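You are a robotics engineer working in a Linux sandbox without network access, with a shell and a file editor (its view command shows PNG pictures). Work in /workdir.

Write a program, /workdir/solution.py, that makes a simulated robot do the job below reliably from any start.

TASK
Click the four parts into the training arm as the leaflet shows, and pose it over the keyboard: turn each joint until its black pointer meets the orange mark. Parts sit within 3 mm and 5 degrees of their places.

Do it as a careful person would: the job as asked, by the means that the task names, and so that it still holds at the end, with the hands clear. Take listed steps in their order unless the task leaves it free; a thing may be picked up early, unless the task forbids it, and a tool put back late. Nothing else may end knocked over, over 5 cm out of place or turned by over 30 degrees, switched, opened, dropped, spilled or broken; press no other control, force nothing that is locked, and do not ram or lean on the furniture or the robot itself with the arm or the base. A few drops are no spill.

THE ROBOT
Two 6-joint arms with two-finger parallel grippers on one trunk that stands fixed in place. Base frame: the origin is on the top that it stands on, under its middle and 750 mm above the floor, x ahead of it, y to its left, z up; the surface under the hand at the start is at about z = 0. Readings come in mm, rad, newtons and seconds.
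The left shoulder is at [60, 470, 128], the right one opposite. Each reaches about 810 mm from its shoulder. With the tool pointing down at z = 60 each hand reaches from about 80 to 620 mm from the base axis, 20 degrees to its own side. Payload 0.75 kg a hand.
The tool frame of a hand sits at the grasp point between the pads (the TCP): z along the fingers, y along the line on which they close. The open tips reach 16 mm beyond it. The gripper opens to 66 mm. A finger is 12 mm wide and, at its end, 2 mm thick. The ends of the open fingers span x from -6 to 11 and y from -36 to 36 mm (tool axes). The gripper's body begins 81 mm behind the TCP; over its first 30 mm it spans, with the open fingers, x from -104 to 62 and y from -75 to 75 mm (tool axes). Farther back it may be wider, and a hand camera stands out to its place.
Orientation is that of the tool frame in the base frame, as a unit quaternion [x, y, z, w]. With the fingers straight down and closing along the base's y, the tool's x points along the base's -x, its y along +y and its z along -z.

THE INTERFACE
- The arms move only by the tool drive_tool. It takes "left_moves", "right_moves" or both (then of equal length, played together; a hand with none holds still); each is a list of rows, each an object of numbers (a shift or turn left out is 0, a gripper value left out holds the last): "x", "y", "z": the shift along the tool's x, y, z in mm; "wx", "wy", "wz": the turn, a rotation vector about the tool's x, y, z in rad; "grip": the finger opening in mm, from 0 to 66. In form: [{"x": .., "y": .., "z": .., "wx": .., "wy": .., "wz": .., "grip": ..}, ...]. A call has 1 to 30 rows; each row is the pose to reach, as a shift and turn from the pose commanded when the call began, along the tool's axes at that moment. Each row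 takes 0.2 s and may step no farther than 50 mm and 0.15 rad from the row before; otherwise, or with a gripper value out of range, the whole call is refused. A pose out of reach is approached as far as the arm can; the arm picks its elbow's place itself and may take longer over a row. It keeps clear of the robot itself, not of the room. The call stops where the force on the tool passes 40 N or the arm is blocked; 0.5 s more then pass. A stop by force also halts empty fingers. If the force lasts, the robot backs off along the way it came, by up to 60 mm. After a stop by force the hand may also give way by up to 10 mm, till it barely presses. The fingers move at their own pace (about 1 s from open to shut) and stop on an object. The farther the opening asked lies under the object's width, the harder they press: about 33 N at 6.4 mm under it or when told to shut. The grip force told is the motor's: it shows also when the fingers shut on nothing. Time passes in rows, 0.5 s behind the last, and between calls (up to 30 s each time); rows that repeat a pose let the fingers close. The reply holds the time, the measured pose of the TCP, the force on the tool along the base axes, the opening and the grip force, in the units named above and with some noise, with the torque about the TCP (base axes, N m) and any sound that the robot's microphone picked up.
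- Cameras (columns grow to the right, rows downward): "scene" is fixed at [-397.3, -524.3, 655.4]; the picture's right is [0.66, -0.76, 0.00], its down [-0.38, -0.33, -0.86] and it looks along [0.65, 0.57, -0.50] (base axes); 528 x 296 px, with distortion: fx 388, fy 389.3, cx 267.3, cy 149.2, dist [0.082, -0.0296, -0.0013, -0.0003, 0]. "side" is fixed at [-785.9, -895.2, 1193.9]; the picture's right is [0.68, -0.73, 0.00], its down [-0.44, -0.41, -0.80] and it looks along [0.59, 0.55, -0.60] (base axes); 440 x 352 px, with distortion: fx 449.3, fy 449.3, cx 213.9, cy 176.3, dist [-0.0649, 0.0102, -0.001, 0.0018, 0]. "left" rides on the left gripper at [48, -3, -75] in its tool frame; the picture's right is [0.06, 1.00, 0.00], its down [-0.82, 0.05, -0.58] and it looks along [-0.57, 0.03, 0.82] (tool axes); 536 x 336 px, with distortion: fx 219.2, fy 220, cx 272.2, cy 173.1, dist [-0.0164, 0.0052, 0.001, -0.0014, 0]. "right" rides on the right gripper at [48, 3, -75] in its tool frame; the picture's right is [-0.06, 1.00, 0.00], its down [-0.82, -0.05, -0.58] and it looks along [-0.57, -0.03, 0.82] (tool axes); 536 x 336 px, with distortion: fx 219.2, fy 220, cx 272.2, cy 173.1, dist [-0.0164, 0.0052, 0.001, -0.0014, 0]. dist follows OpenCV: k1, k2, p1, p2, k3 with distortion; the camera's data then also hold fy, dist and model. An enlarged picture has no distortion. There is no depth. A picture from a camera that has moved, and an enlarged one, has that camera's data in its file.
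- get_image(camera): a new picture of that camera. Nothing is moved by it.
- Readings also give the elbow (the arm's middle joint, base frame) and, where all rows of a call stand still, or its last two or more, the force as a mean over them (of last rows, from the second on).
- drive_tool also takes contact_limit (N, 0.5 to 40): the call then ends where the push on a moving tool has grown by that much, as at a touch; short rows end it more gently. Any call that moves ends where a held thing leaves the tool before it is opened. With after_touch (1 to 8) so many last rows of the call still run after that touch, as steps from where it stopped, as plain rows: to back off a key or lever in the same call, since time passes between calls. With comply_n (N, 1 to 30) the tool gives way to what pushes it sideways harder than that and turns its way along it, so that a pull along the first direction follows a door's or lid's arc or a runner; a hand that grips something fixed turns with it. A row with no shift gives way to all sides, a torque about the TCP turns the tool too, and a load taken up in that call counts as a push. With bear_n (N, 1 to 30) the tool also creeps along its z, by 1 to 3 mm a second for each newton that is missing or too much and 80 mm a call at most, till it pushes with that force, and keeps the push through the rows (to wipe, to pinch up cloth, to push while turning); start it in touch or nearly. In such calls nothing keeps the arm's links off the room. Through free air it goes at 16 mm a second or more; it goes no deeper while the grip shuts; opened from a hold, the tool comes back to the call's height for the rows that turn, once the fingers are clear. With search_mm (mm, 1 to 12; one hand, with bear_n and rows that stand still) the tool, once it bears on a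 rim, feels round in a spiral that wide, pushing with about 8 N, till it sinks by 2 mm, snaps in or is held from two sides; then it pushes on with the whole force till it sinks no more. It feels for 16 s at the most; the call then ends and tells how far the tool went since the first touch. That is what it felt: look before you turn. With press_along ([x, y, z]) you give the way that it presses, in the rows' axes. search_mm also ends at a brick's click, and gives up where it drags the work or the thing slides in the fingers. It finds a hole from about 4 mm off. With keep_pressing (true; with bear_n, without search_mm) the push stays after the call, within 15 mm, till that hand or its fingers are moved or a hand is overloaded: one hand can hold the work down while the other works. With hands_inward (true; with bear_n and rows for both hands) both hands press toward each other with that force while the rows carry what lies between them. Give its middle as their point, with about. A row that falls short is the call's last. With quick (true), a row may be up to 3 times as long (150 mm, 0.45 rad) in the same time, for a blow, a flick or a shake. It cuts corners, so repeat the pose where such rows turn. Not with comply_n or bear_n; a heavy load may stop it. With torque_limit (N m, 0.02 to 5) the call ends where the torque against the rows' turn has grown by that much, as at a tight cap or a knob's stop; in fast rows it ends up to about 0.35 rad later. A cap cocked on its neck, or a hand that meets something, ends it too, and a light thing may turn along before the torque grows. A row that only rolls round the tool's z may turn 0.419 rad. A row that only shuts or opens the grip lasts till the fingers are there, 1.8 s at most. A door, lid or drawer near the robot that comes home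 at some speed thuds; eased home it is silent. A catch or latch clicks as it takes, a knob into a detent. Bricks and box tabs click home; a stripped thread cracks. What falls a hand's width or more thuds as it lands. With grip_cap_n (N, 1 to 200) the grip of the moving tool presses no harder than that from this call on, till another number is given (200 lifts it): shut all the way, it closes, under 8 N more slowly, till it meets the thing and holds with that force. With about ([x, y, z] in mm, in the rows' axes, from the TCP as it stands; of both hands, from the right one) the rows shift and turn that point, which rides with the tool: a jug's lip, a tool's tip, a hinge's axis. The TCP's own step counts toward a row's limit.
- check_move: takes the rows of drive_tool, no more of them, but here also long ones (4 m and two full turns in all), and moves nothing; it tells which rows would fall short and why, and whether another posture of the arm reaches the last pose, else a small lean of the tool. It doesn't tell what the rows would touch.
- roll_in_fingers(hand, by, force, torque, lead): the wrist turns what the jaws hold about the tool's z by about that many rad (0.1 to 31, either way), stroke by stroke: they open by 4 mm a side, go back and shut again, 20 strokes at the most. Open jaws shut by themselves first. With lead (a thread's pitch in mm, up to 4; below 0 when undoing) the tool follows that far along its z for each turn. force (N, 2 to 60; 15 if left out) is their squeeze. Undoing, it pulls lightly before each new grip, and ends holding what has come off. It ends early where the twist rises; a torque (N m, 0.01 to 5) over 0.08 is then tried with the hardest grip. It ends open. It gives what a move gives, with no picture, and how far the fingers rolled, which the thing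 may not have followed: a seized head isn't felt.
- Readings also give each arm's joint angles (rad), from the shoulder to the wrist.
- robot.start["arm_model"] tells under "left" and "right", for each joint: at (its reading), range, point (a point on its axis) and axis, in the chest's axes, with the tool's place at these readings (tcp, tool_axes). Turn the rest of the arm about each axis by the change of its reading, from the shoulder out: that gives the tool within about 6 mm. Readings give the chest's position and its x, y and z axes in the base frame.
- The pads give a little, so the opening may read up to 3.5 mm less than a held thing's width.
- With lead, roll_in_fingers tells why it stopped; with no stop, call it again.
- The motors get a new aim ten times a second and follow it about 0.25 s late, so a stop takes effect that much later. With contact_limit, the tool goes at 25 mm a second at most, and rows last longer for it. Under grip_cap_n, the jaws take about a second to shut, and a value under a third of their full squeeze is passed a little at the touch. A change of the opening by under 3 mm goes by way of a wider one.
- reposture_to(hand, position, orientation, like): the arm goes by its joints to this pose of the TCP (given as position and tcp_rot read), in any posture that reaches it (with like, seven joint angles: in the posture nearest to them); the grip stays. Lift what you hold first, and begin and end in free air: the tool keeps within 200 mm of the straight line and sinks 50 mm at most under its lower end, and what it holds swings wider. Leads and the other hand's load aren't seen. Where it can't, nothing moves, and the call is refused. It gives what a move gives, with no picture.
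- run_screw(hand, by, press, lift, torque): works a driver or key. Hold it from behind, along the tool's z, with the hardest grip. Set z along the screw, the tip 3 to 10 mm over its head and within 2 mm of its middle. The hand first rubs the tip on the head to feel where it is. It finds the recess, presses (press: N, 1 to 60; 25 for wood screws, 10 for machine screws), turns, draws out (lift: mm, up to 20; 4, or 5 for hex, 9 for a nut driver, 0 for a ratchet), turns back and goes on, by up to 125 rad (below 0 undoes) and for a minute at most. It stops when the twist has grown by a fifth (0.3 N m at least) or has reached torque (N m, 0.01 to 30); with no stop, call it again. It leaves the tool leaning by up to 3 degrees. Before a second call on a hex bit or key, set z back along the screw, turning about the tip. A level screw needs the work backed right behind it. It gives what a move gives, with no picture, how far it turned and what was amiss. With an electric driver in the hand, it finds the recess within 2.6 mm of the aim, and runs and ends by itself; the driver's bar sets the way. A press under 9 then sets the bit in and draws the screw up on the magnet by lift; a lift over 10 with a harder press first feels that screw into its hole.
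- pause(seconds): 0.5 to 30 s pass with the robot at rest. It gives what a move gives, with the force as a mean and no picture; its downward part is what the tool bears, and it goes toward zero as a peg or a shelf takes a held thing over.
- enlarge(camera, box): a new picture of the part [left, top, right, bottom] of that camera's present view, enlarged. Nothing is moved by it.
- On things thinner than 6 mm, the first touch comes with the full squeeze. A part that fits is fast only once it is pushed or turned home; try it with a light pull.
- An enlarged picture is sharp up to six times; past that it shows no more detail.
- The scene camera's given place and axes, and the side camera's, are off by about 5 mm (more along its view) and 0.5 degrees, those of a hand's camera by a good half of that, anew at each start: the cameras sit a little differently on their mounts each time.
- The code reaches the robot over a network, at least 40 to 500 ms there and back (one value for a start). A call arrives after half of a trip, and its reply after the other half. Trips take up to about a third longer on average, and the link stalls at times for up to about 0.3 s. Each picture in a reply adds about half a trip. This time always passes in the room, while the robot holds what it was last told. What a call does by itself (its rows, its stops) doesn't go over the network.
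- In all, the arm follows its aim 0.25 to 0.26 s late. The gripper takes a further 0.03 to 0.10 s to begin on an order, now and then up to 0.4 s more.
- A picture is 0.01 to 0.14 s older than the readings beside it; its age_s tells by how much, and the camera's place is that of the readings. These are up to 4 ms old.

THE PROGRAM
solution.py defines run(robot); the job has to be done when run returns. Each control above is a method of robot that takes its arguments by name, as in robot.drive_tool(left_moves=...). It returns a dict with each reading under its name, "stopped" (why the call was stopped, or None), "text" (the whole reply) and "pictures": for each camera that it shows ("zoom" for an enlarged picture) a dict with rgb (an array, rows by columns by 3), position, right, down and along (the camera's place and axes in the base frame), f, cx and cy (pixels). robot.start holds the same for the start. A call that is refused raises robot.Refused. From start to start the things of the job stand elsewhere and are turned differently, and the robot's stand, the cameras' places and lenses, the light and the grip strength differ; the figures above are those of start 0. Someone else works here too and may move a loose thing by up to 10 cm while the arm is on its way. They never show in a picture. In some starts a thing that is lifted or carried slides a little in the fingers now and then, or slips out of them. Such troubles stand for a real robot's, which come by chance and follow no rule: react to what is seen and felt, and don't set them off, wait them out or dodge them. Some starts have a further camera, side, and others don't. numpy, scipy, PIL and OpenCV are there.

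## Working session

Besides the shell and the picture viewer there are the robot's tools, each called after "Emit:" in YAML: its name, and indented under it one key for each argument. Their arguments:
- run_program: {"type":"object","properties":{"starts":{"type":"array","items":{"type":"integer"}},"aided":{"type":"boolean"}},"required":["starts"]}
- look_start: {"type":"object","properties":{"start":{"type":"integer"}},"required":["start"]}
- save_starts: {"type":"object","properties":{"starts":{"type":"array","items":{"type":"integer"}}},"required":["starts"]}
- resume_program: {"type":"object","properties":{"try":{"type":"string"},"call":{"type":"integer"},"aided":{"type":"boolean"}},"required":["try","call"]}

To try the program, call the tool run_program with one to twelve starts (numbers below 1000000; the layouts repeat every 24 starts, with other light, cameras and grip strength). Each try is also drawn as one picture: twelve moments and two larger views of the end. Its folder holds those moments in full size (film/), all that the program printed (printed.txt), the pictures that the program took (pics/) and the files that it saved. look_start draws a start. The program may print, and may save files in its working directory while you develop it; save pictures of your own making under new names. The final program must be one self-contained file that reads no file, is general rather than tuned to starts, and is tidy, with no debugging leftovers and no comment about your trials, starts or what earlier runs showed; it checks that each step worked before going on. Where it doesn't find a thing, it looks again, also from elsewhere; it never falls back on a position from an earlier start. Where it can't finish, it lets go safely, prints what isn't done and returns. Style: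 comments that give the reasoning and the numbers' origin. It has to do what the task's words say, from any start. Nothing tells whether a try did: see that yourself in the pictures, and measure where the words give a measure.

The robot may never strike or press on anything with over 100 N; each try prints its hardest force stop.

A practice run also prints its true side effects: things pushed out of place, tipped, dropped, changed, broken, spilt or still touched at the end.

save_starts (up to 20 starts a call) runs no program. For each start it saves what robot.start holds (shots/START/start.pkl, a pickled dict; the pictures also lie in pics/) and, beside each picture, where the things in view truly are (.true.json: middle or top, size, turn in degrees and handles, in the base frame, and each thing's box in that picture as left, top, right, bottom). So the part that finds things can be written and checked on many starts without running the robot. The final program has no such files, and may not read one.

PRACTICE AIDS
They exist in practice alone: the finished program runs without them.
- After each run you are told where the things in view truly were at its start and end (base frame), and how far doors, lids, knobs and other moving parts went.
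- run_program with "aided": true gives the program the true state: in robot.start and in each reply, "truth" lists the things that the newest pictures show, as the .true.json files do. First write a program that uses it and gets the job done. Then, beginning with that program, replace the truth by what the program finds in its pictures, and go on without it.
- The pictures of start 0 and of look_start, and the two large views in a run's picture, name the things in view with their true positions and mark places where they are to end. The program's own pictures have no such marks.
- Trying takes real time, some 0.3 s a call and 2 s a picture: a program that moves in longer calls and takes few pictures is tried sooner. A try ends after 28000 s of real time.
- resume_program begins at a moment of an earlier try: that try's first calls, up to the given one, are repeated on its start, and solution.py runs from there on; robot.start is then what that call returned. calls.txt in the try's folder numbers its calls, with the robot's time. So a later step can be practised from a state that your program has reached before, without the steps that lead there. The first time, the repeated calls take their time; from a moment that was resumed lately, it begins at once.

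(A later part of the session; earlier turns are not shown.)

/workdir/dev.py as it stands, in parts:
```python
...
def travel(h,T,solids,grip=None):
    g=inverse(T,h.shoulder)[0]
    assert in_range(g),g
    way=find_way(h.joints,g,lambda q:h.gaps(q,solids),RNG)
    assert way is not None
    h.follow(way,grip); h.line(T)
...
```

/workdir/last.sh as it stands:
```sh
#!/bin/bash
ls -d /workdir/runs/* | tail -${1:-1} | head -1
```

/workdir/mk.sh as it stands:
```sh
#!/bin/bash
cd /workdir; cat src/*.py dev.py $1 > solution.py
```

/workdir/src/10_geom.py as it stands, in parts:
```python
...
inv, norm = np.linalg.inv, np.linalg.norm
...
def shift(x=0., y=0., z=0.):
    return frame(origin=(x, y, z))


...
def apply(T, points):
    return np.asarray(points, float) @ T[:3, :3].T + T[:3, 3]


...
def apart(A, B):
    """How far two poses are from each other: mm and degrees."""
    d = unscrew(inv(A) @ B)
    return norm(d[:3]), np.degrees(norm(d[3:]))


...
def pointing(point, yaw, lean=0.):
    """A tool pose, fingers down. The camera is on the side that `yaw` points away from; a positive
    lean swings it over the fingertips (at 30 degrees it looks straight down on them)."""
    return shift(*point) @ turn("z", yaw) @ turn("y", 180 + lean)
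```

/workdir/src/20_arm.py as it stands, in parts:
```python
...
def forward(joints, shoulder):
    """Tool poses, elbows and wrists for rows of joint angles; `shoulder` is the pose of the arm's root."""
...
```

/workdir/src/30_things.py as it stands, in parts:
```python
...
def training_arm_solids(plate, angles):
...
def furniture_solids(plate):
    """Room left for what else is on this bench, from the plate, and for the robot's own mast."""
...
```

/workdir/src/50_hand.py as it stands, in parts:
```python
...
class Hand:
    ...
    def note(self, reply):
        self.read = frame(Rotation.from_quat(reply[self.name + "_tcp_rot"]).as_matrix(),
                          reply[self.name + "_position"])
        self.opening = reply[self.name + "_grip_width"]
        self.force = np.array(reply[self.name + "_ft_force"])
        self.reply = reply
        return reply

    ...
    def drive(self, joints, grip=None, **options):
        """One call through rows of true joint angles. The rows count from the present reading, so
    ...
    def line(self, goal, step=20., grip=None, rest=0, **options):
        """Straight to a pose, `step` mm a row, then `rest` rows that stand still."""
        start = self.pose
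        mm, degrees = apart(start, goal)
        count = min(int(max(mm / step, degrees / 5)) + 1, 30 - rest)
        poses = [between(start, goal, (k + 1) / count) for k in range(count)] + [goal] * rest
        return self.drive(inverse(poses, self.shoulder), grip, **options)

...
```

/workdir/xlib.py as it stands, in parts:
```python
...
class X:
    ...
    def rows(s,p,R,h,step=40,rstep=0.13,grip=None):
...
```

```bash
cd /workdir && grep . $(./last.sh)/printed.txt | cut -c1-220
```

```text
zero
[[ 0.   0.  -0.1 -0.1 -0.1 -0.1 -0.1 -0.1 -0.1 -0.1 -0.1 -0.1 -0.1 -0.3]
 [ 0.   0.   0.   0.   0.   0.1  0.1  0.1  0.2  0.2  0.2  0.2  0.3  0.1]
 [ 0.  -0.1 -0.3 -0.3 -0.4 -0.6 -0.7 -0.8 -1.2 -1.4 -1.5 -1.6 -1.7 -1.6]]
[[ 0  0  0  0  0 -2 -2 -2 -2 -2 -2 -2 -2 -2]
 [ 0  0  2  2  2  2  2  2  2  2  2  2  2  2]
 [ 0  0  0  0  0  0  2  2  2  2  2  2  2  2]
 [ 0  0  0  0  0  0  0  0  0  0  0  0  0  1]
 [ 0  0  0  0  0  0  0  0  0  0  0  0  0  0]
 [ 0  0  0  0  0  0  0  0  0  0  0  0  0  0]]
tiny
[[ 0.   0.   0.   0.   0.   0.   0.   0.2  0.2  0.2  0.2  0.2  0.2  0.2]
 [ 0.   0.   0.   0.   0.   0.   0.   0.1  0.1  0.1  0.1  0.1  0.2  0.2]
 [ 0.   0.  -0.1 -0.2 -0.3 -0.4 -0.4 -0.6 -0.7 -0.7 -0.8 -0.9 -0.9 -1. ]]
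[[0 0 0 0 0 0 0 0 0 0 0 0 0 0]
 [0 0 0 0 0 0 0 0 0 0 0 0 0 0]
 [0 0 1 1 1 1 1 1 1 1 1 1 1 1]
 [0 0 0 0 0 0 0 0 0 0 0 0 0 0]
 [0 0 0 0 0 0 0 0 0 0 0 0 0 0]
 [0 0 0 0 0 0 0 0 0 0 0 0 0 0]]
tiny+rest
[[ 0.   0.   0.   0.   0.   0.   0.   0.   0.   0.   0.1  0.1  0.1  0.1]
 [ 0.   0.  -0.1 -0.1 -0.1 -0.1 -0.1 -0.1 -0.1 -0.1 -0.1 -0.1 -0.1 -0.1]
 [ 0.  -0.1 -0.2 -0.2 -0.3 -0.3 -0.4 -0.4 -0.5 -0.5 -0.6 -0.6 -0.6 -0.7]]
[[0 0 0 0 0 0 0 0 0 0 0 0 0 0]
 [0 0 0 2 2 2 2 2 2 2 2 2 2 2]
 [0 0 0 0 0 0 0 0 0 0 0 0 0 0]
 [0 0 0 0 0 0 0 0 0 0 0 0 0 0]
 [0 0 0 0 0 0 0 0 0 0 0 0 0 0]
 [0 0 0 0 0 0 0 0 0 0 0 0 0 0]]
z .5
[[  0.    0.3   0.3   0.3   0.1   0.6   0.5   0.7   0.8   0.8   1.    1.1   0.9   0.8   0.7   0.8   0.7   1.    0.9   1.2   1.1   1.3   1.2   1.2   1.1   1.1   1.1
    1.    1.4   1.3]
 [  0.   -0.1   0.   -0.1   0.1  -0.3  -0.3  -0.4  -0.7  -0.6  -0.4  -0.5  -0.6  -0.3  -0.2  -0.2  -0.2  -0.3  -0.3  -0.5  -0.5  -0.6  -0.6  -0.7  -0.6  -0.6  -0.5
   -0.4  -0.6  -0.6]
 [  0.   -0.1  -0.2  -0.5  -1.   -2.   -2.5  -2.6  -3.9  -4.   -5.   -5.6  -6.6  -9.8  -9.8 -11.8 -11.8 -11.7 -11.8 -12.2 -12.3 -12.3 -12.5 -14.5 -14.5 -14.6 -15.8
  -15.8 -16.1 -16.2]]
[[  0   0   0   0   0   0   0   0   0   0   0   0   0   0   0   0   0   0   0   0   0   0   0   0   0   0   0   0   0   0]
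 [  0   0   0   0   0   0   0   0   0   0   0   0   0   0   0   0   0   0  -2  -2  -2  -2  -2  -2  -2  -2  -2  -2  -2  -3]
 [  0   0   2   2   6   6   8  10  14  14  18  19  23  33  35  42  42  42  42  44  46  46  46  53  54  54  58  58  60  60]
 [  0   0   0   0   0   0   0   0   0   0   0   0   0   0   0   0   0   0   0   0   0   0   0   0   0   0   0   0   0   0]
 [  0  -1  -1  -3  -5  -7 -10 -10 -14 -14 -19 -21 -22 -29 -29 -34 -34 -36 -36 -38 -40 -40 -40 -45 -45 -45 -48 -48 -52 -52]
 [  0   0   0   0   0   0   0   0   0   0  -2  -2  -2  -2  -2  -2  -2  -2   0   0   0   0   0   0   0   0  -2  -2  -2  -2]]
z .5+rest
[[ 0.   0.2  0.3  0.   0.  -0.1  0.1  0.  -0.1 -0.2 -0.3 -0.4 -0.1 -0.2]
 [ 0.  -0.2 -0.3 -0.1 -0.3 -0.2 -0.4 -0.3  0.   0.   0.1  0.1 -0.1 -0.1]
 [ 0.  -2.2 -2.3 -3.5 -4.4 -4.4 -4.7 -4.7 -5.9 -5.9 -5.9 -6.  -6.6 -6.6]]
[[  0   0   0   0   0   0   0   0   0   0   0   0   0   0]
 [  0   0   0   0   0   0  -2  -2  -2  -2  -2  -2  -4  -4]
 [  0  10  10  14  17  19  19  21  24  24  26  26  29  29]
 [  0   0   0   0   0   0   0   0   0   0   0   0   0   0]
 [  0  -7  -9 -10 -14 -14 -17 -17 -21 -21 -21 -21 -24 -24]
 [  0   0   0   0   0   0   0   0   0   0   0   0   0   0]]
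z 2 in 8 rows
[[  0.    0.4  -0.5   0.   -0.5  -0.4  -0.2  -0.7]
 [  0.   -0.3   0.   -0.1   0.   -0.1  -0.2  -0.2]
 [  0.   -1.   -6.2  -7.2 -10.  -12.8 -13.8 -15.1]]
[[  0   0   0   0   0   0   0   0]
 [  0   0   0  -2  -2  -3  -3  -5]
 [  0   5  22  26  36  47  52  57]
 [  0   0   0   0   0   0   0   0]
 [  0  -5 -17 -24 -31 -42 -45 -49]
 [  0   0   0   0   0   0   0   0]]
z 2 limit
[[  0.    0.4  -0.3  -0.3  -0.1  -0.1   0.2  -0.3]
 [  0.    0.    0.3   0.3   0.5   0.2   0.1   0.2]
 [  0.   -1.3  -5.8  -7.9  -8.6 -11.2 -12.1 -14.4]]
[[  0   0   0   0   0   0   0   0]
 [  0   0   0   0  -2  -2  -2  -2]
 [  0   6  20  28  32  40  44  53]
 [  0   0   0   0   0   0   0   0]
 [  0  -5 -15 -24 -28 -38 -42 -49]
 [  0   0   0   0   0   0   0   0]]
y .3
[[ 0.  -0.2 -0.3 -0.4 -0.3 -0.3 -0.2 -0.2 -0.2 -0.3 -0.3 -0.6 -0.6 -0.6 -0.6 -0.6 -0.3 -0.3 -0.3 -0.3  0.4  0.1  0.1  0.1]
 [ 0.   0.1  0.1  0.1  0.3  0.3  0.2  0.2  0.1 -0.1 -0.2 -0.4 -0.5 -0.5 -0.6 -0.7 -0.8 -1.9 -1.9 -2.  -2.5 -3.2 -3.3 -3.4]
 [ 0.  -0.2 -0.1 -0.1  0.3  0.3  0.4  0.5  0.6  0.7  0.8  0.6  0.7  0.8  0.9  1.1  1.4  3.1  3.2  3.3  5.3  5.3  5.3  5.3]]
[[  0   0   0   0   0   0   0   0   0   2   2   2   2   2   2   2   2   6   6   6   6   7   7   7]
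 [  0   0   0  -1  -1  -1  -1  -1  -1  -1  -1  -1  -1  -1  -3  -3  -1  -1  -1  -1  -1  -1  -1  -1]
 [  0   2   2   2   4   4   4   4   4   2   2   2   2   2   2   2   0  -5  -5  -7 -14 -14 -14 -14]
 [  0   0   0   0   0   0   0   0   0   0   0   0   0   0   0   0   0   0   0   0   0   0   0   0]
 [  0   0   0   0   0   0  -2  -2  -2  -2  -2  -2  -2  -2  -2  -2   0   3   3   3   7   7   7   7]
 [  0   0   0   0   0   0   0   2   2   2   2   2   4   4   4   4   4   5   5   7   7   9   9   9]]
x .3
[[ 0.   0.1  0.2  0.2  0.6  0.7  0.8  1.   1.5  2.   1.8  1.8  2.   2.1  2.2  2.3  2.6  2.7  2.8  4.2  4.1  4.5  4.6  4.7]
 [ 0.  -0.1 -0.2 -0.3 -0.2 -0.3 -0.4 -0.5 -0.8 -1.  -1.1 -1.1 -1.1 -1.2 -1.2 -1.2 -1.1 -1.1 -1.2 -1.8 -1.7 -1.8 -1.8 -1.8]
 [ 0.   0.   0.1  0.1  0.4  0.5  0.5 -0.1 -0.2 -0.7 -0.6 -0.5 -0.7 -0.6 -0.5 -0.5 -0.7 -0.6 -0.8 -1.  -0.7 -0.9 -0.8 -0.8]]
[[  0   0   0   0   0   0   0   0   0   0   0   0   0   0   0   0   0   0   0   0   0   0   0   0]
 [  0   0   0   0   1   3   3   5   5   8   8   8   8  10  10  10  12  12  12  17  19  19  19  21]
 [  0   0   0   0  -4  -5  -5  -5  -7 -11 -11 -11 -11 -12 -12 -12 -14 -14 -16 -23 -25 -26 -26 -26]
 [  0   0   0   0   0   0   0   0   0   0   0   0   0   0   0   0   0   0   0   0   0   0   0   0]
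 [  0   0   0   0   1   1   1   1   1   3   3   3   3   3   3   3   5   5   5   7   8   8   8   8]
 [  0   0   0   0   0   0   0   0   0   0   0   0   0   0   0   0   0   0   0   0   0   0   0   0]]
```

```bash
cd /workdir && cat > e12.py <<'EOF'
def nudge(h,point,goal,gain=1.):
    "elbow and wrist only: bring a point of the tool to where it lies at goal"
    q=h.joints; T=h.pose
    def miss(q):
        T=forward(q,h.shoulder)[0][0]
        return np.r_[apply(T,point)-apply(goal,point),100*Rotation.from_matrix(T[:3,:3]@goal[:3,:3].T).as_rotvec()[2]]
    m=miss(q); J=np.array([miss(q+d)-m for d in np.eye(6)[2:]*1e-4]).T*1e4
    return h.drive([q+np.r_[0,0,-gain*np.linalg.solve(J,m)]])
def run(robot):
    L=Hand(robot,'left')
    W=shift(170,210,0)
    sol=training_arm_solids(W,[15,60,-44,-45])+furniture_solids(W)
    rng=np.random.default_rng(0); pt=[0,0,28]
    for X in ((440,380,175),(400,150,175)):
        T0=pointing(X,195,0)
        travel(L,shift(z=30)@T0,sol,grip=18)
        for trial in range(6):
            L.line(shift(z=15)@T0); L.line(T0,step=5); L.line(T0)
            G=shift(*rng.normal(size=2)*.7)@T0; errs=[]
            err=lambda:apply(L.pose,pt)-apply(G,pt)
            errs.append(err())
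            for it in range(10):
                nudge(L,pt,G); errs.append(err())
                if norm(errs[-1][:2])<.25 and abs(errs[-1][2])<1.5: break
            print(*errs,'tilt %.1f'%apart(L.pose,G)[1]); errs=[]
            for k in range(4):
                nudge(L,pt,shift(z=err()[2]-2)@G); errs.append(err())
            print('      down',*errs)
    print('\n'*3000)
EOF
./mk.sh e12.py
```

```text
(no output)
```

Emit:
resume_program:
  try: "016_start0"
  call: 100

```text
start 0: the program ran to its end; ended at 339 s after 198 calls; force stops 0; side effects: none; picture: runs/024_start0/film.png
truly, at the start (base frame, mm): battery pack middle [152.0, -51.0, 18.0], turned -7.0 degrees; radio receiver middle [282.0, 144.0, 25.0], turned 177.0 degrees; signal lamp middle [366.0, 90.0, 16.0], turned 40.0 degrees; stylus middle [307.0, 53.0, 63.0], turned 2.0 degrees; usb stick middle [372.0, -192.0, 154.0], turned -177.0 degrees; training arm elbow middle [192.0, 274.0, 166.0], turned to 45.0 degrees (shut -75.0, open 45.0); training arm wrist middle [192.0, 348.0, 145.0], turned to -45.0 degrees (shut -75.0, open 75.0); training arm shoulder middle [192.0, 210.0, 196.0], turned to 0.0 degrees (shut -30.0, open 75.0); left mouse button middle [322.0, -44.0, 23.0], slid to -0.0 (shut 0.0, open 1.0); scroll wheel middle [325.0, -59.0, 22.0], turned to -0.0 degrees (shut 0.0, open 360.0); right mouse button middle [318.0, -73.0, 23.0], slid to -0.0 (shut 0.0, open 1.0); disc tray middle [451.0, -214.0, 262.0], slid to 0.0 (shut 0.0, open 130.0); mouse middle [295.0, -55.0, 18.0], turned -98.0 degrees; keypad point key middle [469.0, 21.0, 20.0], slid to -0.0 (shut 0.0, open 4.0); keypad enter key middle [479.0, 2.0, 21.0], slid to -0.0 (shut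 0.0, open 4.0); keypad zero key middle [468.0, 49.0, 20.0], slid to -0.0 (shut 0.0, open 4.0)
truly, at the end (base frame, mm): battery pack middle [152.0, -51.0, 18.0], turned -7.0 degrees; radio receiver middle [282.0, 144.0, 25.0], turned 177.0 degrees; signal lamp middle [366.0, 90.0, 16.0], turned 40.0 degrees; stylus middle [307.0, 53.0, 63.0], turned 2.0 degrees; training arm elbow middle [385.0, 262.0, 143.0], turned to -44.7 degrees (shut -75.0, open 45.0); training arm wrist middle [457.0, 281.0, 161.0], turned to -44.9 degrees (shut -75.0, open 75.0); training arm shoulder middle [272.0, 232.0, 149.0], turned to 59.6 degrees (shut -30.0, open 75.0); right control key middle [466.0, 149.0, 20.0], slid to -0.0 (shut 0.0, open 4.0); menu key middle [465.0, 175.0, 20.0], slid to -0.0 (shut 0.0, open 4.0); left arrow key middle [467.0, 121.0, 20.0], slid to -0.0 (shut 0.0, open 4.0); right system key middle [465.0, 199.0, 20.0], slid to -0.0 (shut 0.0, open 4.0); right shift key middle [485.0, 161.0, 22.0], slid to -0.0 (shut 0.0, open 4.0); down arrow key middle [467.0, 102.0, 20.0], slid to -0.0 (shut 0.0, open 4.0); slash key middle [484.0, 197.0, 22.0], slid to -0.0 (shut 0.0, open 4.0); right alt key middle [464.0, 223.0, 20.0], slid to -0.0 (shut 0.0, open 4.0); right arrow key middle [468.0, 82.0, 20.0], slid to -0.0 (shut 0.0, open 4.0)
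truly, parts that move: training arm elbow turns from -75 (shut) to 45 (open) degrees: 45 at the start, -44.7 to 45 on the way, -44.7 at the end; training arm wrist turns from -75 (shut) to 75 (open) degrees: -45 at the start, -45 to -44.9 on the way, -44.9 at the end; training arm shoulder turns from -30 (shut) to 75 (open) degrees: 0 at the start, 0 to 59.6 on the way, 59.6 at the end; left mouse button slides from 0 (shut) to 1 (open) mm: -0 at the start, -0 to -0 on the way, -0 at the end; scroll wheel turns from 0 (shut) to 360 (open) degrees: -0 at the start, -0 to -0 on the way, -0 at the end; right mouse button slides from 0 (shut) to 1 (open) mm: -0 at the start, -0 to -0 on the way, -0 at the end; disc tray slides from 0 (shut) to 130 (open) mm: 0 at the start, 0 to 0 on the way, 0 at the end; keypad point key slides from 0 (shut) to 4 (open) mm: -0 at the start, -0 to -0 on the way, -0 at the end
```

```bash
cd /workdir && grep . $(./last.sh)/printed.txt | cut -c1-260
```

```text
[-1.3  1.1 -1.9] [-1.4 -0.4 -1.9] [ 0.2 -0.8  1. ] [ 0.6 -0.4  1.5] [ 1.7 -0.8  1.3] [1.6 0.4 1. ] [0.3 0.3 0.1] [ 0.2  0.3 -0.1] [-1.1 -0.1 -0.7] [-1.6 -0.  -1. ] [-1.   0.1 -1. ] tilt 0.4
      down [ 1.  -0.3 -1.1] [ 1.8 -0.3 -3. ] [ 0.2 -0.7 -4.6] [-0.3 -0.5 -6.3]
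[-0.6 -0.1 -2.2] [-1.4 -0.1 -2.3] [-2.3  0.3 -1. ] [-0.2 -0.4  0.9] [1.2 0.5 1. ] [2.1 0.4 1. ] [1.  0.5 1. ] [-0.7 -0.7 -1.8] [-1.7 -0.3 -1.9] [-2.  -0.1 -0.3] [0.5 0.1 1.7] tilt 0.4
      down [ 2.1 -0.2  1.8] [ 1.   0.2 -0.1] [ 0.8  0.1 -2.6] [ 0.5  0.1 -2.8]
[ 0.4 -1.   1.3] [-0.5 -0.1 -1.5] [-2.   0.7 -1.5] [-0.8  1.3 -0.3] [-0.1  0.7  0.5] [ 1.2 -0.5  0.6] [ 1.  -0.6  0.7] [ 1.4 -0.7  0.8] [-1.1 -0.1  1. ] [ 0.4 -0.5  0.6] [ 0.9 -0.5  0.1] tilt 0.5
      down [-0.4  1.7 -2.5] [ 0.5 -0.2 -3.3] [ 0.1 -0.1 -5.4] [-0.9  0.2 -7.9]
[-0.9 -1.2  1.1] [-1.  -1.1  0.8] [0.7 0.3 0.2] [-0.5  0.6 -1.6] [-1.1  0.8 -1.8] [-1.8  1.  -1.6] [-0.7 -0.4 -1.2] [-0.2 -0.9 -0.5] [ 0.5 -0.1  1.6] [ 0.9 -0.2  1.9] [ 2.7 -0.2  1.3] tilt 1.2
      down [-0.   0.8 -0.1] [ 0.2  0.6 -2.6] [ 0.1 -1.  -3.4] [-0.4 -1.  -5.7]
[0.8 0.5 1.5] [-0.6  0.2  0. ] [-0.4  0.2 -0.8] [-0.4  0.2 -1. ] [-0.1 -0.3 -1.2] [-0.7 -0.1 -1.3] [-1.1  0.1 -1.1] [-0.8 -0.2  0.4] [-0.1  0.2  0.4] tilt 0.4
      down [ 1.9 -0.1  0.7] [ 1.3 -0.8 -0.7] [ 0.7 -0.5 -3.1] [-0.4 -0.3 -6.1]
[ 1.1  0.1 -2.1] [-2.4  1.2 -2.3] [-1.3  0.3 -1. ] [ 0.4 -0.4  0.5] [ 0.5 -0.4  0.7] [0.4 0.2 1.4] [1.  0.2 1.5] [1.7 0.4 0.7] [ 0.   0.8 -1.6] [-1.   0.6 -1.5] [-1.8 -0.6 -0.3] tilt 0.6
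      down [-0.5 -0.8 -0.4] [ 2.7 -0.8 -0.2] [ 1.1  0.1 -3.4] [-0.2  0.4 -4.4]
[-0.1  1.5 -5.4] [-0.2  1.2 -0.2] [ 0.4 -0.1  0.1] [ 0.4 -0.3  0.3] [ 1.1 -1.   0.5] [ 0.6 -0.7  0.5] [ 0.4 -0.6  0.5] [-1.5  0.8  0.1] [-0.7 -0.   0.2] [-0.8 -0.   0.2] [ 1.  -0.3  0.2] tilt 0.3
      down [ 0.7 -0.2 -1.1] [ 0.2  0.  -4.4] [ 0.4 -0.1 -5.8] [-0.2  0.2 -7.7]
[-0.2 -0.7 -4.7] [-2.5  2.1 -4.1] [0.2 0.7 1.2] [0.4 0.5 1.5] [ 1.3 -0.5  1.8] [ 2.3 -1.   1.8] [-0.7 -1.  -0.1] [-1.   0.2 -1.1] [-1.2  0.8 -1.1] [ 0.7 -0.1 -0.9] [-1.3  2.1 -0.6] tilt 0.8
      down [ 2.2 -2.  -0.4] [ 0.7 -0.8 -1. ] [-0.4  0.2 -4.4] [-0.3 -0.  -5.2]
[ 0.7  0.8 -1. ] [ 0.2  1.2 -1. ] [-0.5  1.9 -0.5] [-1.7 -0.1 -0.4] [-0.2 -1.  -0.3] [-0.1 -1.  -0.1] [ 0.4 -0.5  0.1] [0.1 1.6 0.1] [ 1.8 -0.2  1.5] [ 0.5 -1.8  1.5] [ 0.6 -0.2  1.4] tilt 0.4
      down [-0.8  0.7 -1.1] [ 0.1 -0.1 -1.4] [ 0.2  0.  -4.3] [ 0.5 -0.5 -6.9]
[ 0.3 -0.4  1.2] [-0.1  0.  -0.1] tilt 0.2
      down [-0.3 -0.1 -1.6] [ 0.1 -0.5 -2.7] [-0.5 -0.  -5.9] [-0.  -0.2 -7.3]
[ 0.6 -1.2 -1.4] [ 0.1 -0.4 -1.7] [-1.6  0.6 -1.9] [-2.1  1.1 -1.4] [0.2 0.6 1.5] [ 2.1 -1.7  1.2] [0.5 0.3 0.8] [0.4 0.4 0.7] [-1.1 -0.7  0.6] [-0.1 -0.4 -2.1] [-0.4 -0.1 -2.4] tilt 0.3
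      down [-0.2 -0.3 -2.4] [-0.2  0.  -5.1] [ 0.4 -0.7 -5.7] [ 0.1  1.1 -8.5]
[-0.  -0.8 -2.7] [-0.9 -0.  -3.1] [-0.8  1.3  0.9] [0.6 0.3 2.8] [ 2.  -1.2  2.5] [ 0.  -1.6 -1.5] [-1.   1.3 -1.5] [-1.1  1.6 -1.5] [-0.3  0.6  1. ] [ 0.5 -0.2  1.1] [ 1.1 -0.8  1.1] tilt 0.2
      down [ 1.  -0.8 -2.3] [ 0.2  0.  -3.3] [-0.   0.2 -3.8] [ 0.3 -0.  -7.2]
```

```bash
cd /workdir && cat > e12.py <<'EOF'
def run(robot):
    L=Hand(robot,'left')
    W=shift(170,210,0)
    sol=training_arm_solids(W,[15,60,-44,-45])+furniture_solids(W)
    travel(L,pointing((440,380,200),160,0),sol,grip=18)
    def series(name,rows,n=16,**o):
        P=[];Q=[];F=[]
        for k in range(n):
            r=L.note(robot.drive_tool(left_moves=rows(k),**o)); P.append(r['left_position']); Q.append(r['left_joint angles']); F.append(r['left_ft_force'])
        P=np.array(P); Q=np.array(Q)[:,[0,1,3,4,5,6]]*1e3
        print(name); print((P-P[0]).T); print(np.round(Q-Q[0]).T.astype(int)); print('Fz',np.array(F)[:,2])
    series('roll',lambda k:[{'wz':.01}])
    series('alt .1',lambda k:[{'z':.1*(-1)**k}])
    series('alt .5',lambda k:[{'z':.5*(-1)**k}])
    series('there and back 1',lambda k:[{'z':1},{}])
    series('alt 5',lambda k:[{'z':5*(-1)**k}])
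    series('z .1',lambda k:[{'z':.1}],30)
    series('tilt',lambda k:[{'wy':.002}],24,about=[0,0,-200])
    print('\n'*3000)
EOF
./mk.sh e12.py
```

```text
(no output)
```

Emit:
resume_program:
  try: "016_start0"
  call: 100

```text
start 0: the program crashed; ended at 125 s after 0 calls; force stops 0; side effects: none; picture: runs/025_start0/film.png
truly, at the start (base frame, mm): battery pack middle [152.0, -51.0, 18.0], turned -7.0 degrees; radio receiver middle [282.0, 144.0, 25.0], turned 177.0 degrees; signal lamp middle [366.0, 90.0, 16.0], turned 40.0 degrees; stylus middle [307.0, 53.0, 63.0], turned 2.0 degrees; usb stick middle [372.0, -192.0, 154.0], turned -177.0 degrees; training arm elbow middle [192.0, 274.0, 166.0], turned to 45.0 degrees (shut -75.0, open 45.0); training arm wrist middle [192.0, 348.0, 145.0], turned to -45.0 degrees (shut -75.0, open 75.0); training arm shoulder middle [192.0, 210.0, 196.0], turned to 0.0 degrees (shut -30.0, open 75.0); left mouse button middle [322.0, -44.0, 23.0], slid to -0.0 (shut 0.0, open 1.0); scroll wheel middle [325.0, -59.0, 22.0], turned to -0.0 degrees (shut 0.0, open 360.0); right mouse button middle [318.0, -73.0, 23.0], slid to -0.0 (shut 0.0, open 1.0); disc tray middle [451.0, -214.0, 262.0], slid to 0.0 (shut 0.0, open 130.0); mouse middle [295.0, -55.0, 18.0], turned -98.0 degrees; keypad point key middle [469.0, 21.0, 20.0], slid to -0.0 (shut 0.0, open 4.0); keypad enter key middle [479.0, 2.0, 21.0], slid to -0.0 (shut 0.0, open 4.0); keypad zero key middle [468.0, 49.0, 20.0], slid to -0.0 (shut 0.0, open 4.0)
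truly, at the end (base frame, mm): battery pack middle [152.0, -51.0, 18.0], turned -7.0 degrees; radio receiver middle [282.0, 144.0, 25.0], turned 177.0 degrees; signal lamp middle [366.0, 90.0, 16.0], turned 40.0 degrees; stylus middle [307.0, 53.0, 63.0], turned 2.0 degrees; training arm elbow middle [385.0, 262.0, 143.0], turned to -44.7 degrees (shut -75.0, open 45.0); training arm wrist middle [457.0, 281.0, 161.0], turned to -44.9 degrees (shut -75.0, open 75.0); training arm shoulder middle [272.0, 232.0, 149.0], turned to 59.6 degrees (shut -30.0, open 75.0); space key middle [462.0, 290.0, 20.0], slid to -0.0 (shut 0.0, open 4.0); right alt key middle [464.0, 223.0, 20.0], slid to -0.0 (shut 0.0, open 4.0); right system key middle [465.0, 199.0, 20.0], slid to -0.0 (shut 0.0, open 4.0); period key middle [483.0, 216.0, 22.0], slid to -0.0 (shut 0.0, open 4.0); left alt key middle [461.0, 356.0, 20.0], slid to -0.0 (shut 0.0, open 4.0); letter l key middle [502.0, 226.0, 23.0], slid to -0.0 (shut 0.0, open 4.0); slash key middle [484.0, 197.0, 22.0], slid to -0.0 (shut 0.0, open 4.0); letter x key middle [480.0, 350.0, 22.0], slid to -0.0 (shut 0.0, open 4.0); menu key middle [465.0, 175.0, 20.0], slid to -0.0 (shut 0.0, open 4.0)
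truly, parts that move: training arm elbow turns from -75 (shut) to 45 (open) degrees: 45 at the start, -44.7 to 45 on the way, -44.7 at the end; training arm wrist turns from -75 (shut) to 75 (open) degrees: -45 at the start, -45 to -44.9 on the way, -44.9 at the end; training arm shoulder turns from -30 (shut) to 75 (open) degrees: 0 at the start, 0 to 59.6 on the way, 59.6 at the end; left mouse button slides from 0 (shut) to 1 (open) mm: -0 at the start, -0 to -0 on the way, -0 at the end; scroll wheel turns from 0 (shut) to 360 (open) degrees: -0 at the start, -0 to -0 on the way, -0 at the end; right mouse button slides from 0 (shut) to 1 (open) mm: -0 at the start, -0 to -0 on the way, -0 at the end; disc tray slides from 0 (shut) to 130 (open) mm: 0 at the start, 0 to 0 on the way, 0 at the end; keypad point key slides from 0 (shut) to 4 (open) mm: -0 at the start, -0 to -0 on the way, -0 at the end
Traceback (most recent call last):
  File "solution.py", line 593, in run
    travel(L,pointing((440,380,200),160,0),sol,grip=18)
    ~~~~~~^^^^^^^^^^^^^^^^^^^^^^^^^^^^^^^^^^^^^^^^^^^^^
  File "solution.py", line 574, in travel
    assert in_range(g),g
           ~~~~~~~~^^^
AssertionError: [-0.2  0.1  1.5  0.   1.5 -3. ]
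```

```bash
cd /workdir && grep . $(./last.sh)/printed.txt | cut -c1-260
```

```text
Traceback (most recent call last):
  File "solution.py", line 593, in run
    travel(L,pointing((440,380,200),160,0),sol,grip=18)
    ~~~~~~^^^^^^^^^^^^^^^^^^^^^^^^^^^^^^^^^^^^^^^^^^^^^
  File "solution.py", line 574, in travel
    assert in_range(g),g
           ~~~~~~~~^^^
AssertionError: [-0.2  0.1  1.5  0.   1.5 -3. ]
```

```bash
cd /workdir && sed -i 's/pointing((440,380,200),160,0)/pointing((440,380,200),215,0)/' e12.py && ./mk.sh e12.py
```

```text
(no output)
```

Emit:
resume_program:
  try: "016_start0"
  call: 100

```text
start 0: the program ran to its end; ended at 272 s after 137 calls; force stops 0; side effects: none; picture: runs/026_start0/film.png
truly, at the start (base frame, mm): battery pack middle [152.0, -51.0, 18.0], turned -7.0 degrees; radio receiver middle [282.0, 144.0, 25.0], turned 177.0 degrees; signal lamp middle [366.0, 90.0, 16.0], turned 40.0 degrees; stylus middle [307.0, 53.0, 63.0], turned 2.0 degrees; usb stick middle [372.0, -192.0, 154.0], turned -177.0 degrees; training arm elbow middle [192.0, 274.0, 166.0], turned to 45.0 degrees (shut -75.0, open 45.0); training arm wrist middle [192.0, 348.0, 145.0], turned to -45.0 degrees (shut -75.0, open 75.0); training arm shoulder middle [192.0, 210.0, 196.0], turned to 0.0 degrees (shut -30.0, open 75.0); left mouse button middle [322.0, -44.0, 23.0], slid to -0.0 (shut 0.0, open 1.0); scroll wheel middle [325.0, -59.0, 22.0], turned to -0.0 degrees (shut 0.0, open 360.0); right mouse button middle [318.0, -73.0, 23.0], slid to -0.0 (shut 0.0, open 1.0); disc tray middle [451.0, -214.0, 262.0], slid to 0.0 (shut 0.0, open 130.0); mouse middle [295.0, -55.0, 18.0], turned -98.0 degrees; keypad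 point key middle [469.0, 21.0, 20.0], slid to -0.0 (shut 0.0, open 4.0); keypad enter key middle [479.0, 2.0, 21.0], slid to -0.0 (shut 0.0, open 4.0); keypad zero key middle [468.0, 49.0, 20.0], slid to -0.0 (shut 0.0, open 4.0)
truly, at the end (base frame, mm): battery pack middle [152.0, -51.0, 18.0], turned -7.0 degrees; radio receiver middle [282.0, 144.0, 25.0], turned 177.0 degrees; signal lamp middle [366.0, 90.0, 16.0], turned 40.0 degrees; stylus middle [307.0, 53.0, 63.0], turned 2.0 degrees; training arm wrist middle [457.0, 281.0, 161.0], turned to -44.9 degrees (shut -75.0, open 75.0); training arm elbow middle [385.0, 262.0, 143.0], turned to -44.7 degrees (shut -75.0, open 45.0); left system key middle [460.0, 380.0, 20.0], slid to -0.0 (shut 0.0, open 4.0); left control key middle [460.0, 406.0, 20.0], slid to -0.0 (shut 0.0, open 4.0); left shift key middle [479.0, 400.0, 22.0], slid to -0.0 (shut 0.0, open 4.0); letter z key middle [480.0, 369.0, 22.0], slid to -0.0 (shut 0.0, open 4.0); left alt key middle [461.0, 356.0, 20.0], slid to -0.0 (shut 0.0, open 4.0); letter a key middle [498.0, 379.0, 23.0], slid to -0.0 (shut 0.0, open 4.0); letter x key middle [480.0, 350.0, 22.0], slid to -0.0 (shut 0.0, open 4.0); letter s key middle [499.0, 360.0, 23.0], slid to -0.0 (shut 0.0, open 4.0); letter q key middle [517.0, 384.0, 24.0], slid to -0.0 (shut 0.0, open 4.0); letter w key middle [518.0, 365.0, 24.0], slid to -0.0 (shut 0.0, open 4.0)
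truly, parts that move: training arm elbow turns from -75 (shut) to 45 (open) degrees: 45 at the start, -44.7 to 45 on the way, -44.7 at the end; training arm wrist turns from -75 (shut) to 75 (open) degrees: -45 at the start, -45 to -44.9 on the way, -44.9 at the end; training arm shoulder turns from -30 (shut) to 75 (open) degrees: 0 at the start, 0 to 59.6 on the way, 59.6 at the end; left mouse button slides from 0 (shut) to 1 (open) mm: -0 at the start, -0 to -0 on the way, -0 at the end; scroll wheel turns from 0 (shut) to 360 (open) degrees: -0 at the start, -0 to -0 on the way, -0 at the end; right mouse button slides from 0 (shut) to 1 (open) mm: -0 at the start, -0 to -0 on the way, -0 at the end; disc tray slides from 0 (shut) to 130 (open) mm: 0 at the start, 0 to 0 on the way, 0 at the end; keypad point key slides from 0 (shut) to 4 (open) mm: -0 at the start, -0 to -0 on the way, -0 at the end
```

```bash
cd /workdir && grep . $(./last.sh)/printed.txt | cut -c1-260
```

```text
roll
[[ 0.  -0.4 -0.7 -0.9 -0.1 -1.  -0.9  0.3 -0.5 -0.6 -0.6 -0.7  0.1 -1.2 -0.1 -0.2]
 [ 0.  -0.4 -0.3 -0.3 -0.6 -0.2 -0.4 -0.5 -0.5 -0.6 -0.7 -0.8 -0.9 -0.5 -0.5 -0.9]
 [ 0.  -0.7 -1.1 -1.6 -1.6 -1.6 -2.1 -2.2 -2.3 -2.3 -2.4 -2.4 -2.4 -2.6 -2.6 -2.7]]
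[[   0    0    0    0    0    0    0    0    0    0    0    0    0    0    0    0]
 [   0    4    4    6    6    6    7    7    7    7    7    7    7    7    7    7]
 [   0    0    0    0    0    0    0    0    0    0    0    0    0    0    0    0]
 [   0    2    2    2    2    2    3    0    2    3    3    3    2    2    0    2]
 [   0    0    2    3    0    5    5    0    2    3    3    3   -2    7    0    0]
 [   0  -11  -20  -28  -40  -47  -63  -68  -77  -88 -102 -107 -119 -129 -140 -150]]
Fz [ 0.5  0.  -0.3 -0.2  0.7 -1.7  0.6  0.9 -1.1  1.3  0.5 -0.3  1.5 -0.3  1.1  0.1]
alt .1
[[ 0.   0.   0.   0.   0.   0.   0.  -0.1 -0.1  0.3  0.2  0.2  0.2  0.2  0.2  0.2]
 [ 0.   0.  -0.1 -0.1 -0.1 -0.1 -0.1 -0.1 -0.1  0.   0.   0.   0.   0.   0.   0. ]
 [ 0.  -0.1 -0.1 -0.2 -0.2 -0.2 -0.3 -0.3 -0.4 -0.3 -0.3 -0.3 -0.4 -0.4 -0.4 -0.4]]
[[ 0  0  0  0  0  0  0  0  0  0  0  0  0  0  0  0]
 [ 0  0  0  0  0  2  2  2  0  0  0  0  0  0  2  2]
 [ 0  0  0  0  0  0  0  0  0  0  0  0  2  2  0  0]
 [ 0  0  0  0  0  0  0  0  0  0  0  0  0  0  0  0]
 [ 0  0  0  0  0  0  0  0  0  0  0  0  0  0  0  0]
 [ 0 -2 -2 -2 -2 -2 -2 -2 -2 -2 -2 -2 -2 -2 -2 -2]]
Fz [ 1.2  0.5  1.1  0.4  1.   0.5  0.8 -0.1  0.6  0.3 -0.1 -0.4 -0.2 -0.9 -1.1  0.2]
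alt .5
[[ 0.  -0.1 -0.1 -0.1 -0.1 -0.2 -0.2 -0.2 -0.2 -0.2 -0.2 -0.2 -0.2 -0.5 -0.6 -0.6]
 [ 0.   0.   0.   0.  -0.1 -0.1 -0.1 -0.1 -0.1 -0.1 -0.1 -0.2 -0.2 -0.1 -0.1 -0.2]
 [ 0.   0.   0.  -0.1 -0.1 -0.1 -0.1 -0.2 -0.2 -0.1 -0.1 -0.2 -0.2 -0.2 -0.2 -0.2]]
[[0 0 0 0 0 0 0 0 0 0 0 0 0 0 0 0]
 [0 0 0 0 0 0 0 0 0 0 0 0 0 0 0 0]
 [0 0 0 0 0 0 0 0 0 0 0 0 0 0 0 0]
 [0 0 0 0 0 0 0 1 1 1 1 1 1 1 1 1]
 [0 0 0 0 0 0 0 0 0 0 0 0 0 2 2 2]
 [0 0 0 0 0 0 0 0 0 0 0 0 0 0 0 0]]
Fz [ 0.7  0.3  0.2  0.8  0.3 -0.2 -0.4 -0.8 -0.8 -0.8 -0.1  1.2  0.9 -0.4 -0.7 -0.7]
there and back 1
[[ 0.   0.   0.   0.   0.   0.   0.4  0.5  0.4  0.3  0.2  0.1 -0.2 -0.1 -0.2 -0.1]
 [ 0.   0.   0.   0.   0.   0.  -0.1 -0.1 -0.1  0.   0.   0.  -0.1 -0.1 -0.1 -0.1]
 [ 0.   0.   0.  -0.1 -0.1 -0.1 -0.1 -0.2 -0.2 -0.4 -0.5 -0.6 -0.7 -0.7 -0.8 -0.7]]
[[ 0  0  0  0  0  0  0  0  0  0  0  0  0  0  0  0]
 [ 0  0  0  0  0  0  0  0  0  0  0  0  0  0  0  0]
 [ 0  0  0  0  0  0  0  0  0  2  2  2  2  2  2  2]
 [ 0  0  0  0  0  0  0  0  0  0  0  0  0  0  0  0]
 [ 0  0  0  0  0  0 -4 -4 -4 -5 -5 -5 -2 -4 -4 -4]
 [ 0  0  0  0  0  0  0 -2 -2 -2 -2 -2 -2 -2 -2 -2]]
Fz [ 0.9 -1.   0.4 -0.2  0.4  0.   0.7 -0.1 -0.1  1.1 -0.5  1.6 -0.5  0.1 -0.4  0. ]
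alt 5
[[ 0.  -2.4 -0.3 -2.3  0.2 -1.8  0.2 -1.8  0.  -1.9 -0.4 -2.4 -0.3 -2.  -0.5 -2.3]
 [ 0.   0.4  0.   0.5 -0.3  0.1 -0.2  0.3 -0.2  0.2  0.   0.4 -0.1  0.5 -0.1  0.2]
 [ 0.   0.5 -0.7  0.6  0.3  1.   0.8  1.8  0.8  0.9 -0.7  0.1 -0.3  0.  -0.4 -0.5]]
[[ 0  0  0  0  0  0  0  0  0  0  0  0  0  0  0  0]
 [ 0  0  0  0  0  0  0  0  0  0  0  0  0  0  0  0]
 [ 0  0  3 -2  0 -4 -2 -5 -2 -2  3  0  2  0  2  2]
 [ 0  0  0  0  0  0  0  0  0  0  0  0  0  0  0  0]
 [ 0 12 -1 12 -1 12  0 16  2 12 -1 12  0 11 -1  9]
 [ 0  0  0  0  0  0  0  0  0  0  0  0  0  0  0  0]]
Fz [ 1.3 -1.2  1.  -0.8  0.5 -0.8  0.7  0.   2.2 -1.4  0.4 -2.2  0.2 -2.   1.6 -1.2]
z .1
[[ 0.   0.1 -0.2 -0.1  0.   0.1  0.1  0.2  0.2  0.1  0.2  0.3  0.3  0.4  0.4  0.4  0.5  0.5  0.5  0.5  0.6  0.6  0.6  1.2  1.2  1.2  2.   1.9  1.8  1.9]
 [ 0.   0.   0.   0.2  0.2  0.2  0.1  0.1  0.1  0.1  0.1  0.1  0.   0.   0.   0.   0.  -0.1 -0.1 -0.1 -0.1 -0.1 -0.1 -0.2 -0.2 -0.2 -0.4 -0.4 -0.4 -0.5]
 [ 0.   0.1  0.3  0.4  0.6  0.7  0.8  0.8  0.9  1.   1.1  1.2  1.2  1.3  1.3  1.3  1.4  1.4  1.4  1.4  1.4  1.4  1.5  1.4  1.4  1.3  1.1  1.   0.9  0.8]]
[[ 0  0  0  0  0  0  0  0  0  0  0  0  0  0  0  0  0  0  0  0  0  0  0  0  0  0  0  0  0  0]
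 [ 0  0  0  0  0  0  0  0  0  0  0  0  0  0  0  0  0  0  0  0  0  0  0  0  0  0  0  0  0  0]
 [ 0 -2 -2 -2 -2 -4 -4 -4 -4 -4 -6 -6 -6 -6 -6 -6 -6 -6 -6 -6 -6 -6 -6 -6 -6 -6 -6 -4 -4 -4]
 [ 0  0  0  0  0  0  0  0  0  0  0  0  0  0  0  0  0  0  0  0  0  0  0  0  0  0  0  0  0  0]
 [ 0  0  1  1  1  1  1  1  1  1  1  1  1  1  1  1  1  1  1  1  1  1  0 -2 -2 -2 -6 -6 -6 -7]
 [ 0  0  0  0  0  0  0  0  0  0  0  0  0  0  0  0  0  0  0  0  0  0  0  0  0  0  0  0  0  0]]
Fz [-0.7 -1.6 -1.3 -1.4  0.  -1.1 -0.9 -0.5 -1.1 -0.7 -0.7 -0.3  0.3 -0.7  0.1  0.6  0.4 -0.3 -0.2 -0.8 -0.9 -0.3  0.3  0.   0.7  0.7  0.8  0.6  1.4  1.2]
tilt
[[ 0.  -0.1  0.7  0.7  0.6  0.6  1.1  1.5  1.5  1.5  1.6  2.3  2.3  3.3  3.3  3.3  5.1  5.2  5.2  5.3  5.7  6.1  6.5  6.5]
 [ 0.   0.   0.1  0.1  0.1  0.1  1.8  2.   2.   2.   2.   2.7  2.7  2.8  2.8  2.7  2.5  2.8  2.8  2.8  3.1  3.   3.4  3.4]
 [ 0.  -0.1 -0.4 -0.5 -0.6 -0.6 -0.4 -0.5 -0.5 -0.5 -0.5 -0.6 -0.6 -0.1 -0.1 -0.1 -0.1 -0.1 -0.1 -0.1  0.1  0.1  0.   0. ]]
[[  0   0   0   0   0   0   0   0   0   0   0   0   0   0   0   0   0   0   0   0   0   0   0   1]
 [  0   0   0   0   0   0   0   0   0   0   0   0   0   0   0   2   2   2   2   2   2   2   2   2]
 [  0   0   2   2   4   2   2   2   2   2   2   2   2   0   0   0   0   0   0   0   0   0   0   0]
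 [  0   0  -1  -1  -1  -1 -10 -12 -13 -13 -13 -15 -15 -19 -19 -19 -19 -20 -20 -20 -24 -24 -26 -26]
 [  0   0  -7  -7  -7  -7  -5  -9  -9  -9  -9 -11 -11 -12 -12 -12 -21 -23 -23 -23 -23 -26 -28 -28]
 [  0   0   0   0   0   0   0   0   0   0   0   0   0   0   0   0   0   0   0   0   0   0   0   0]]
Fz [-0.3  0.4  1.1  0.3 -0.8 -0.1 -0.2 -0.5  0.5 -0.3  0.3  0.4 -0.4 -1.  -0.2 -0.4  0.2 -0.1 -0.4 -0.5 -0.2 -0.1  0.1  0. ]
```

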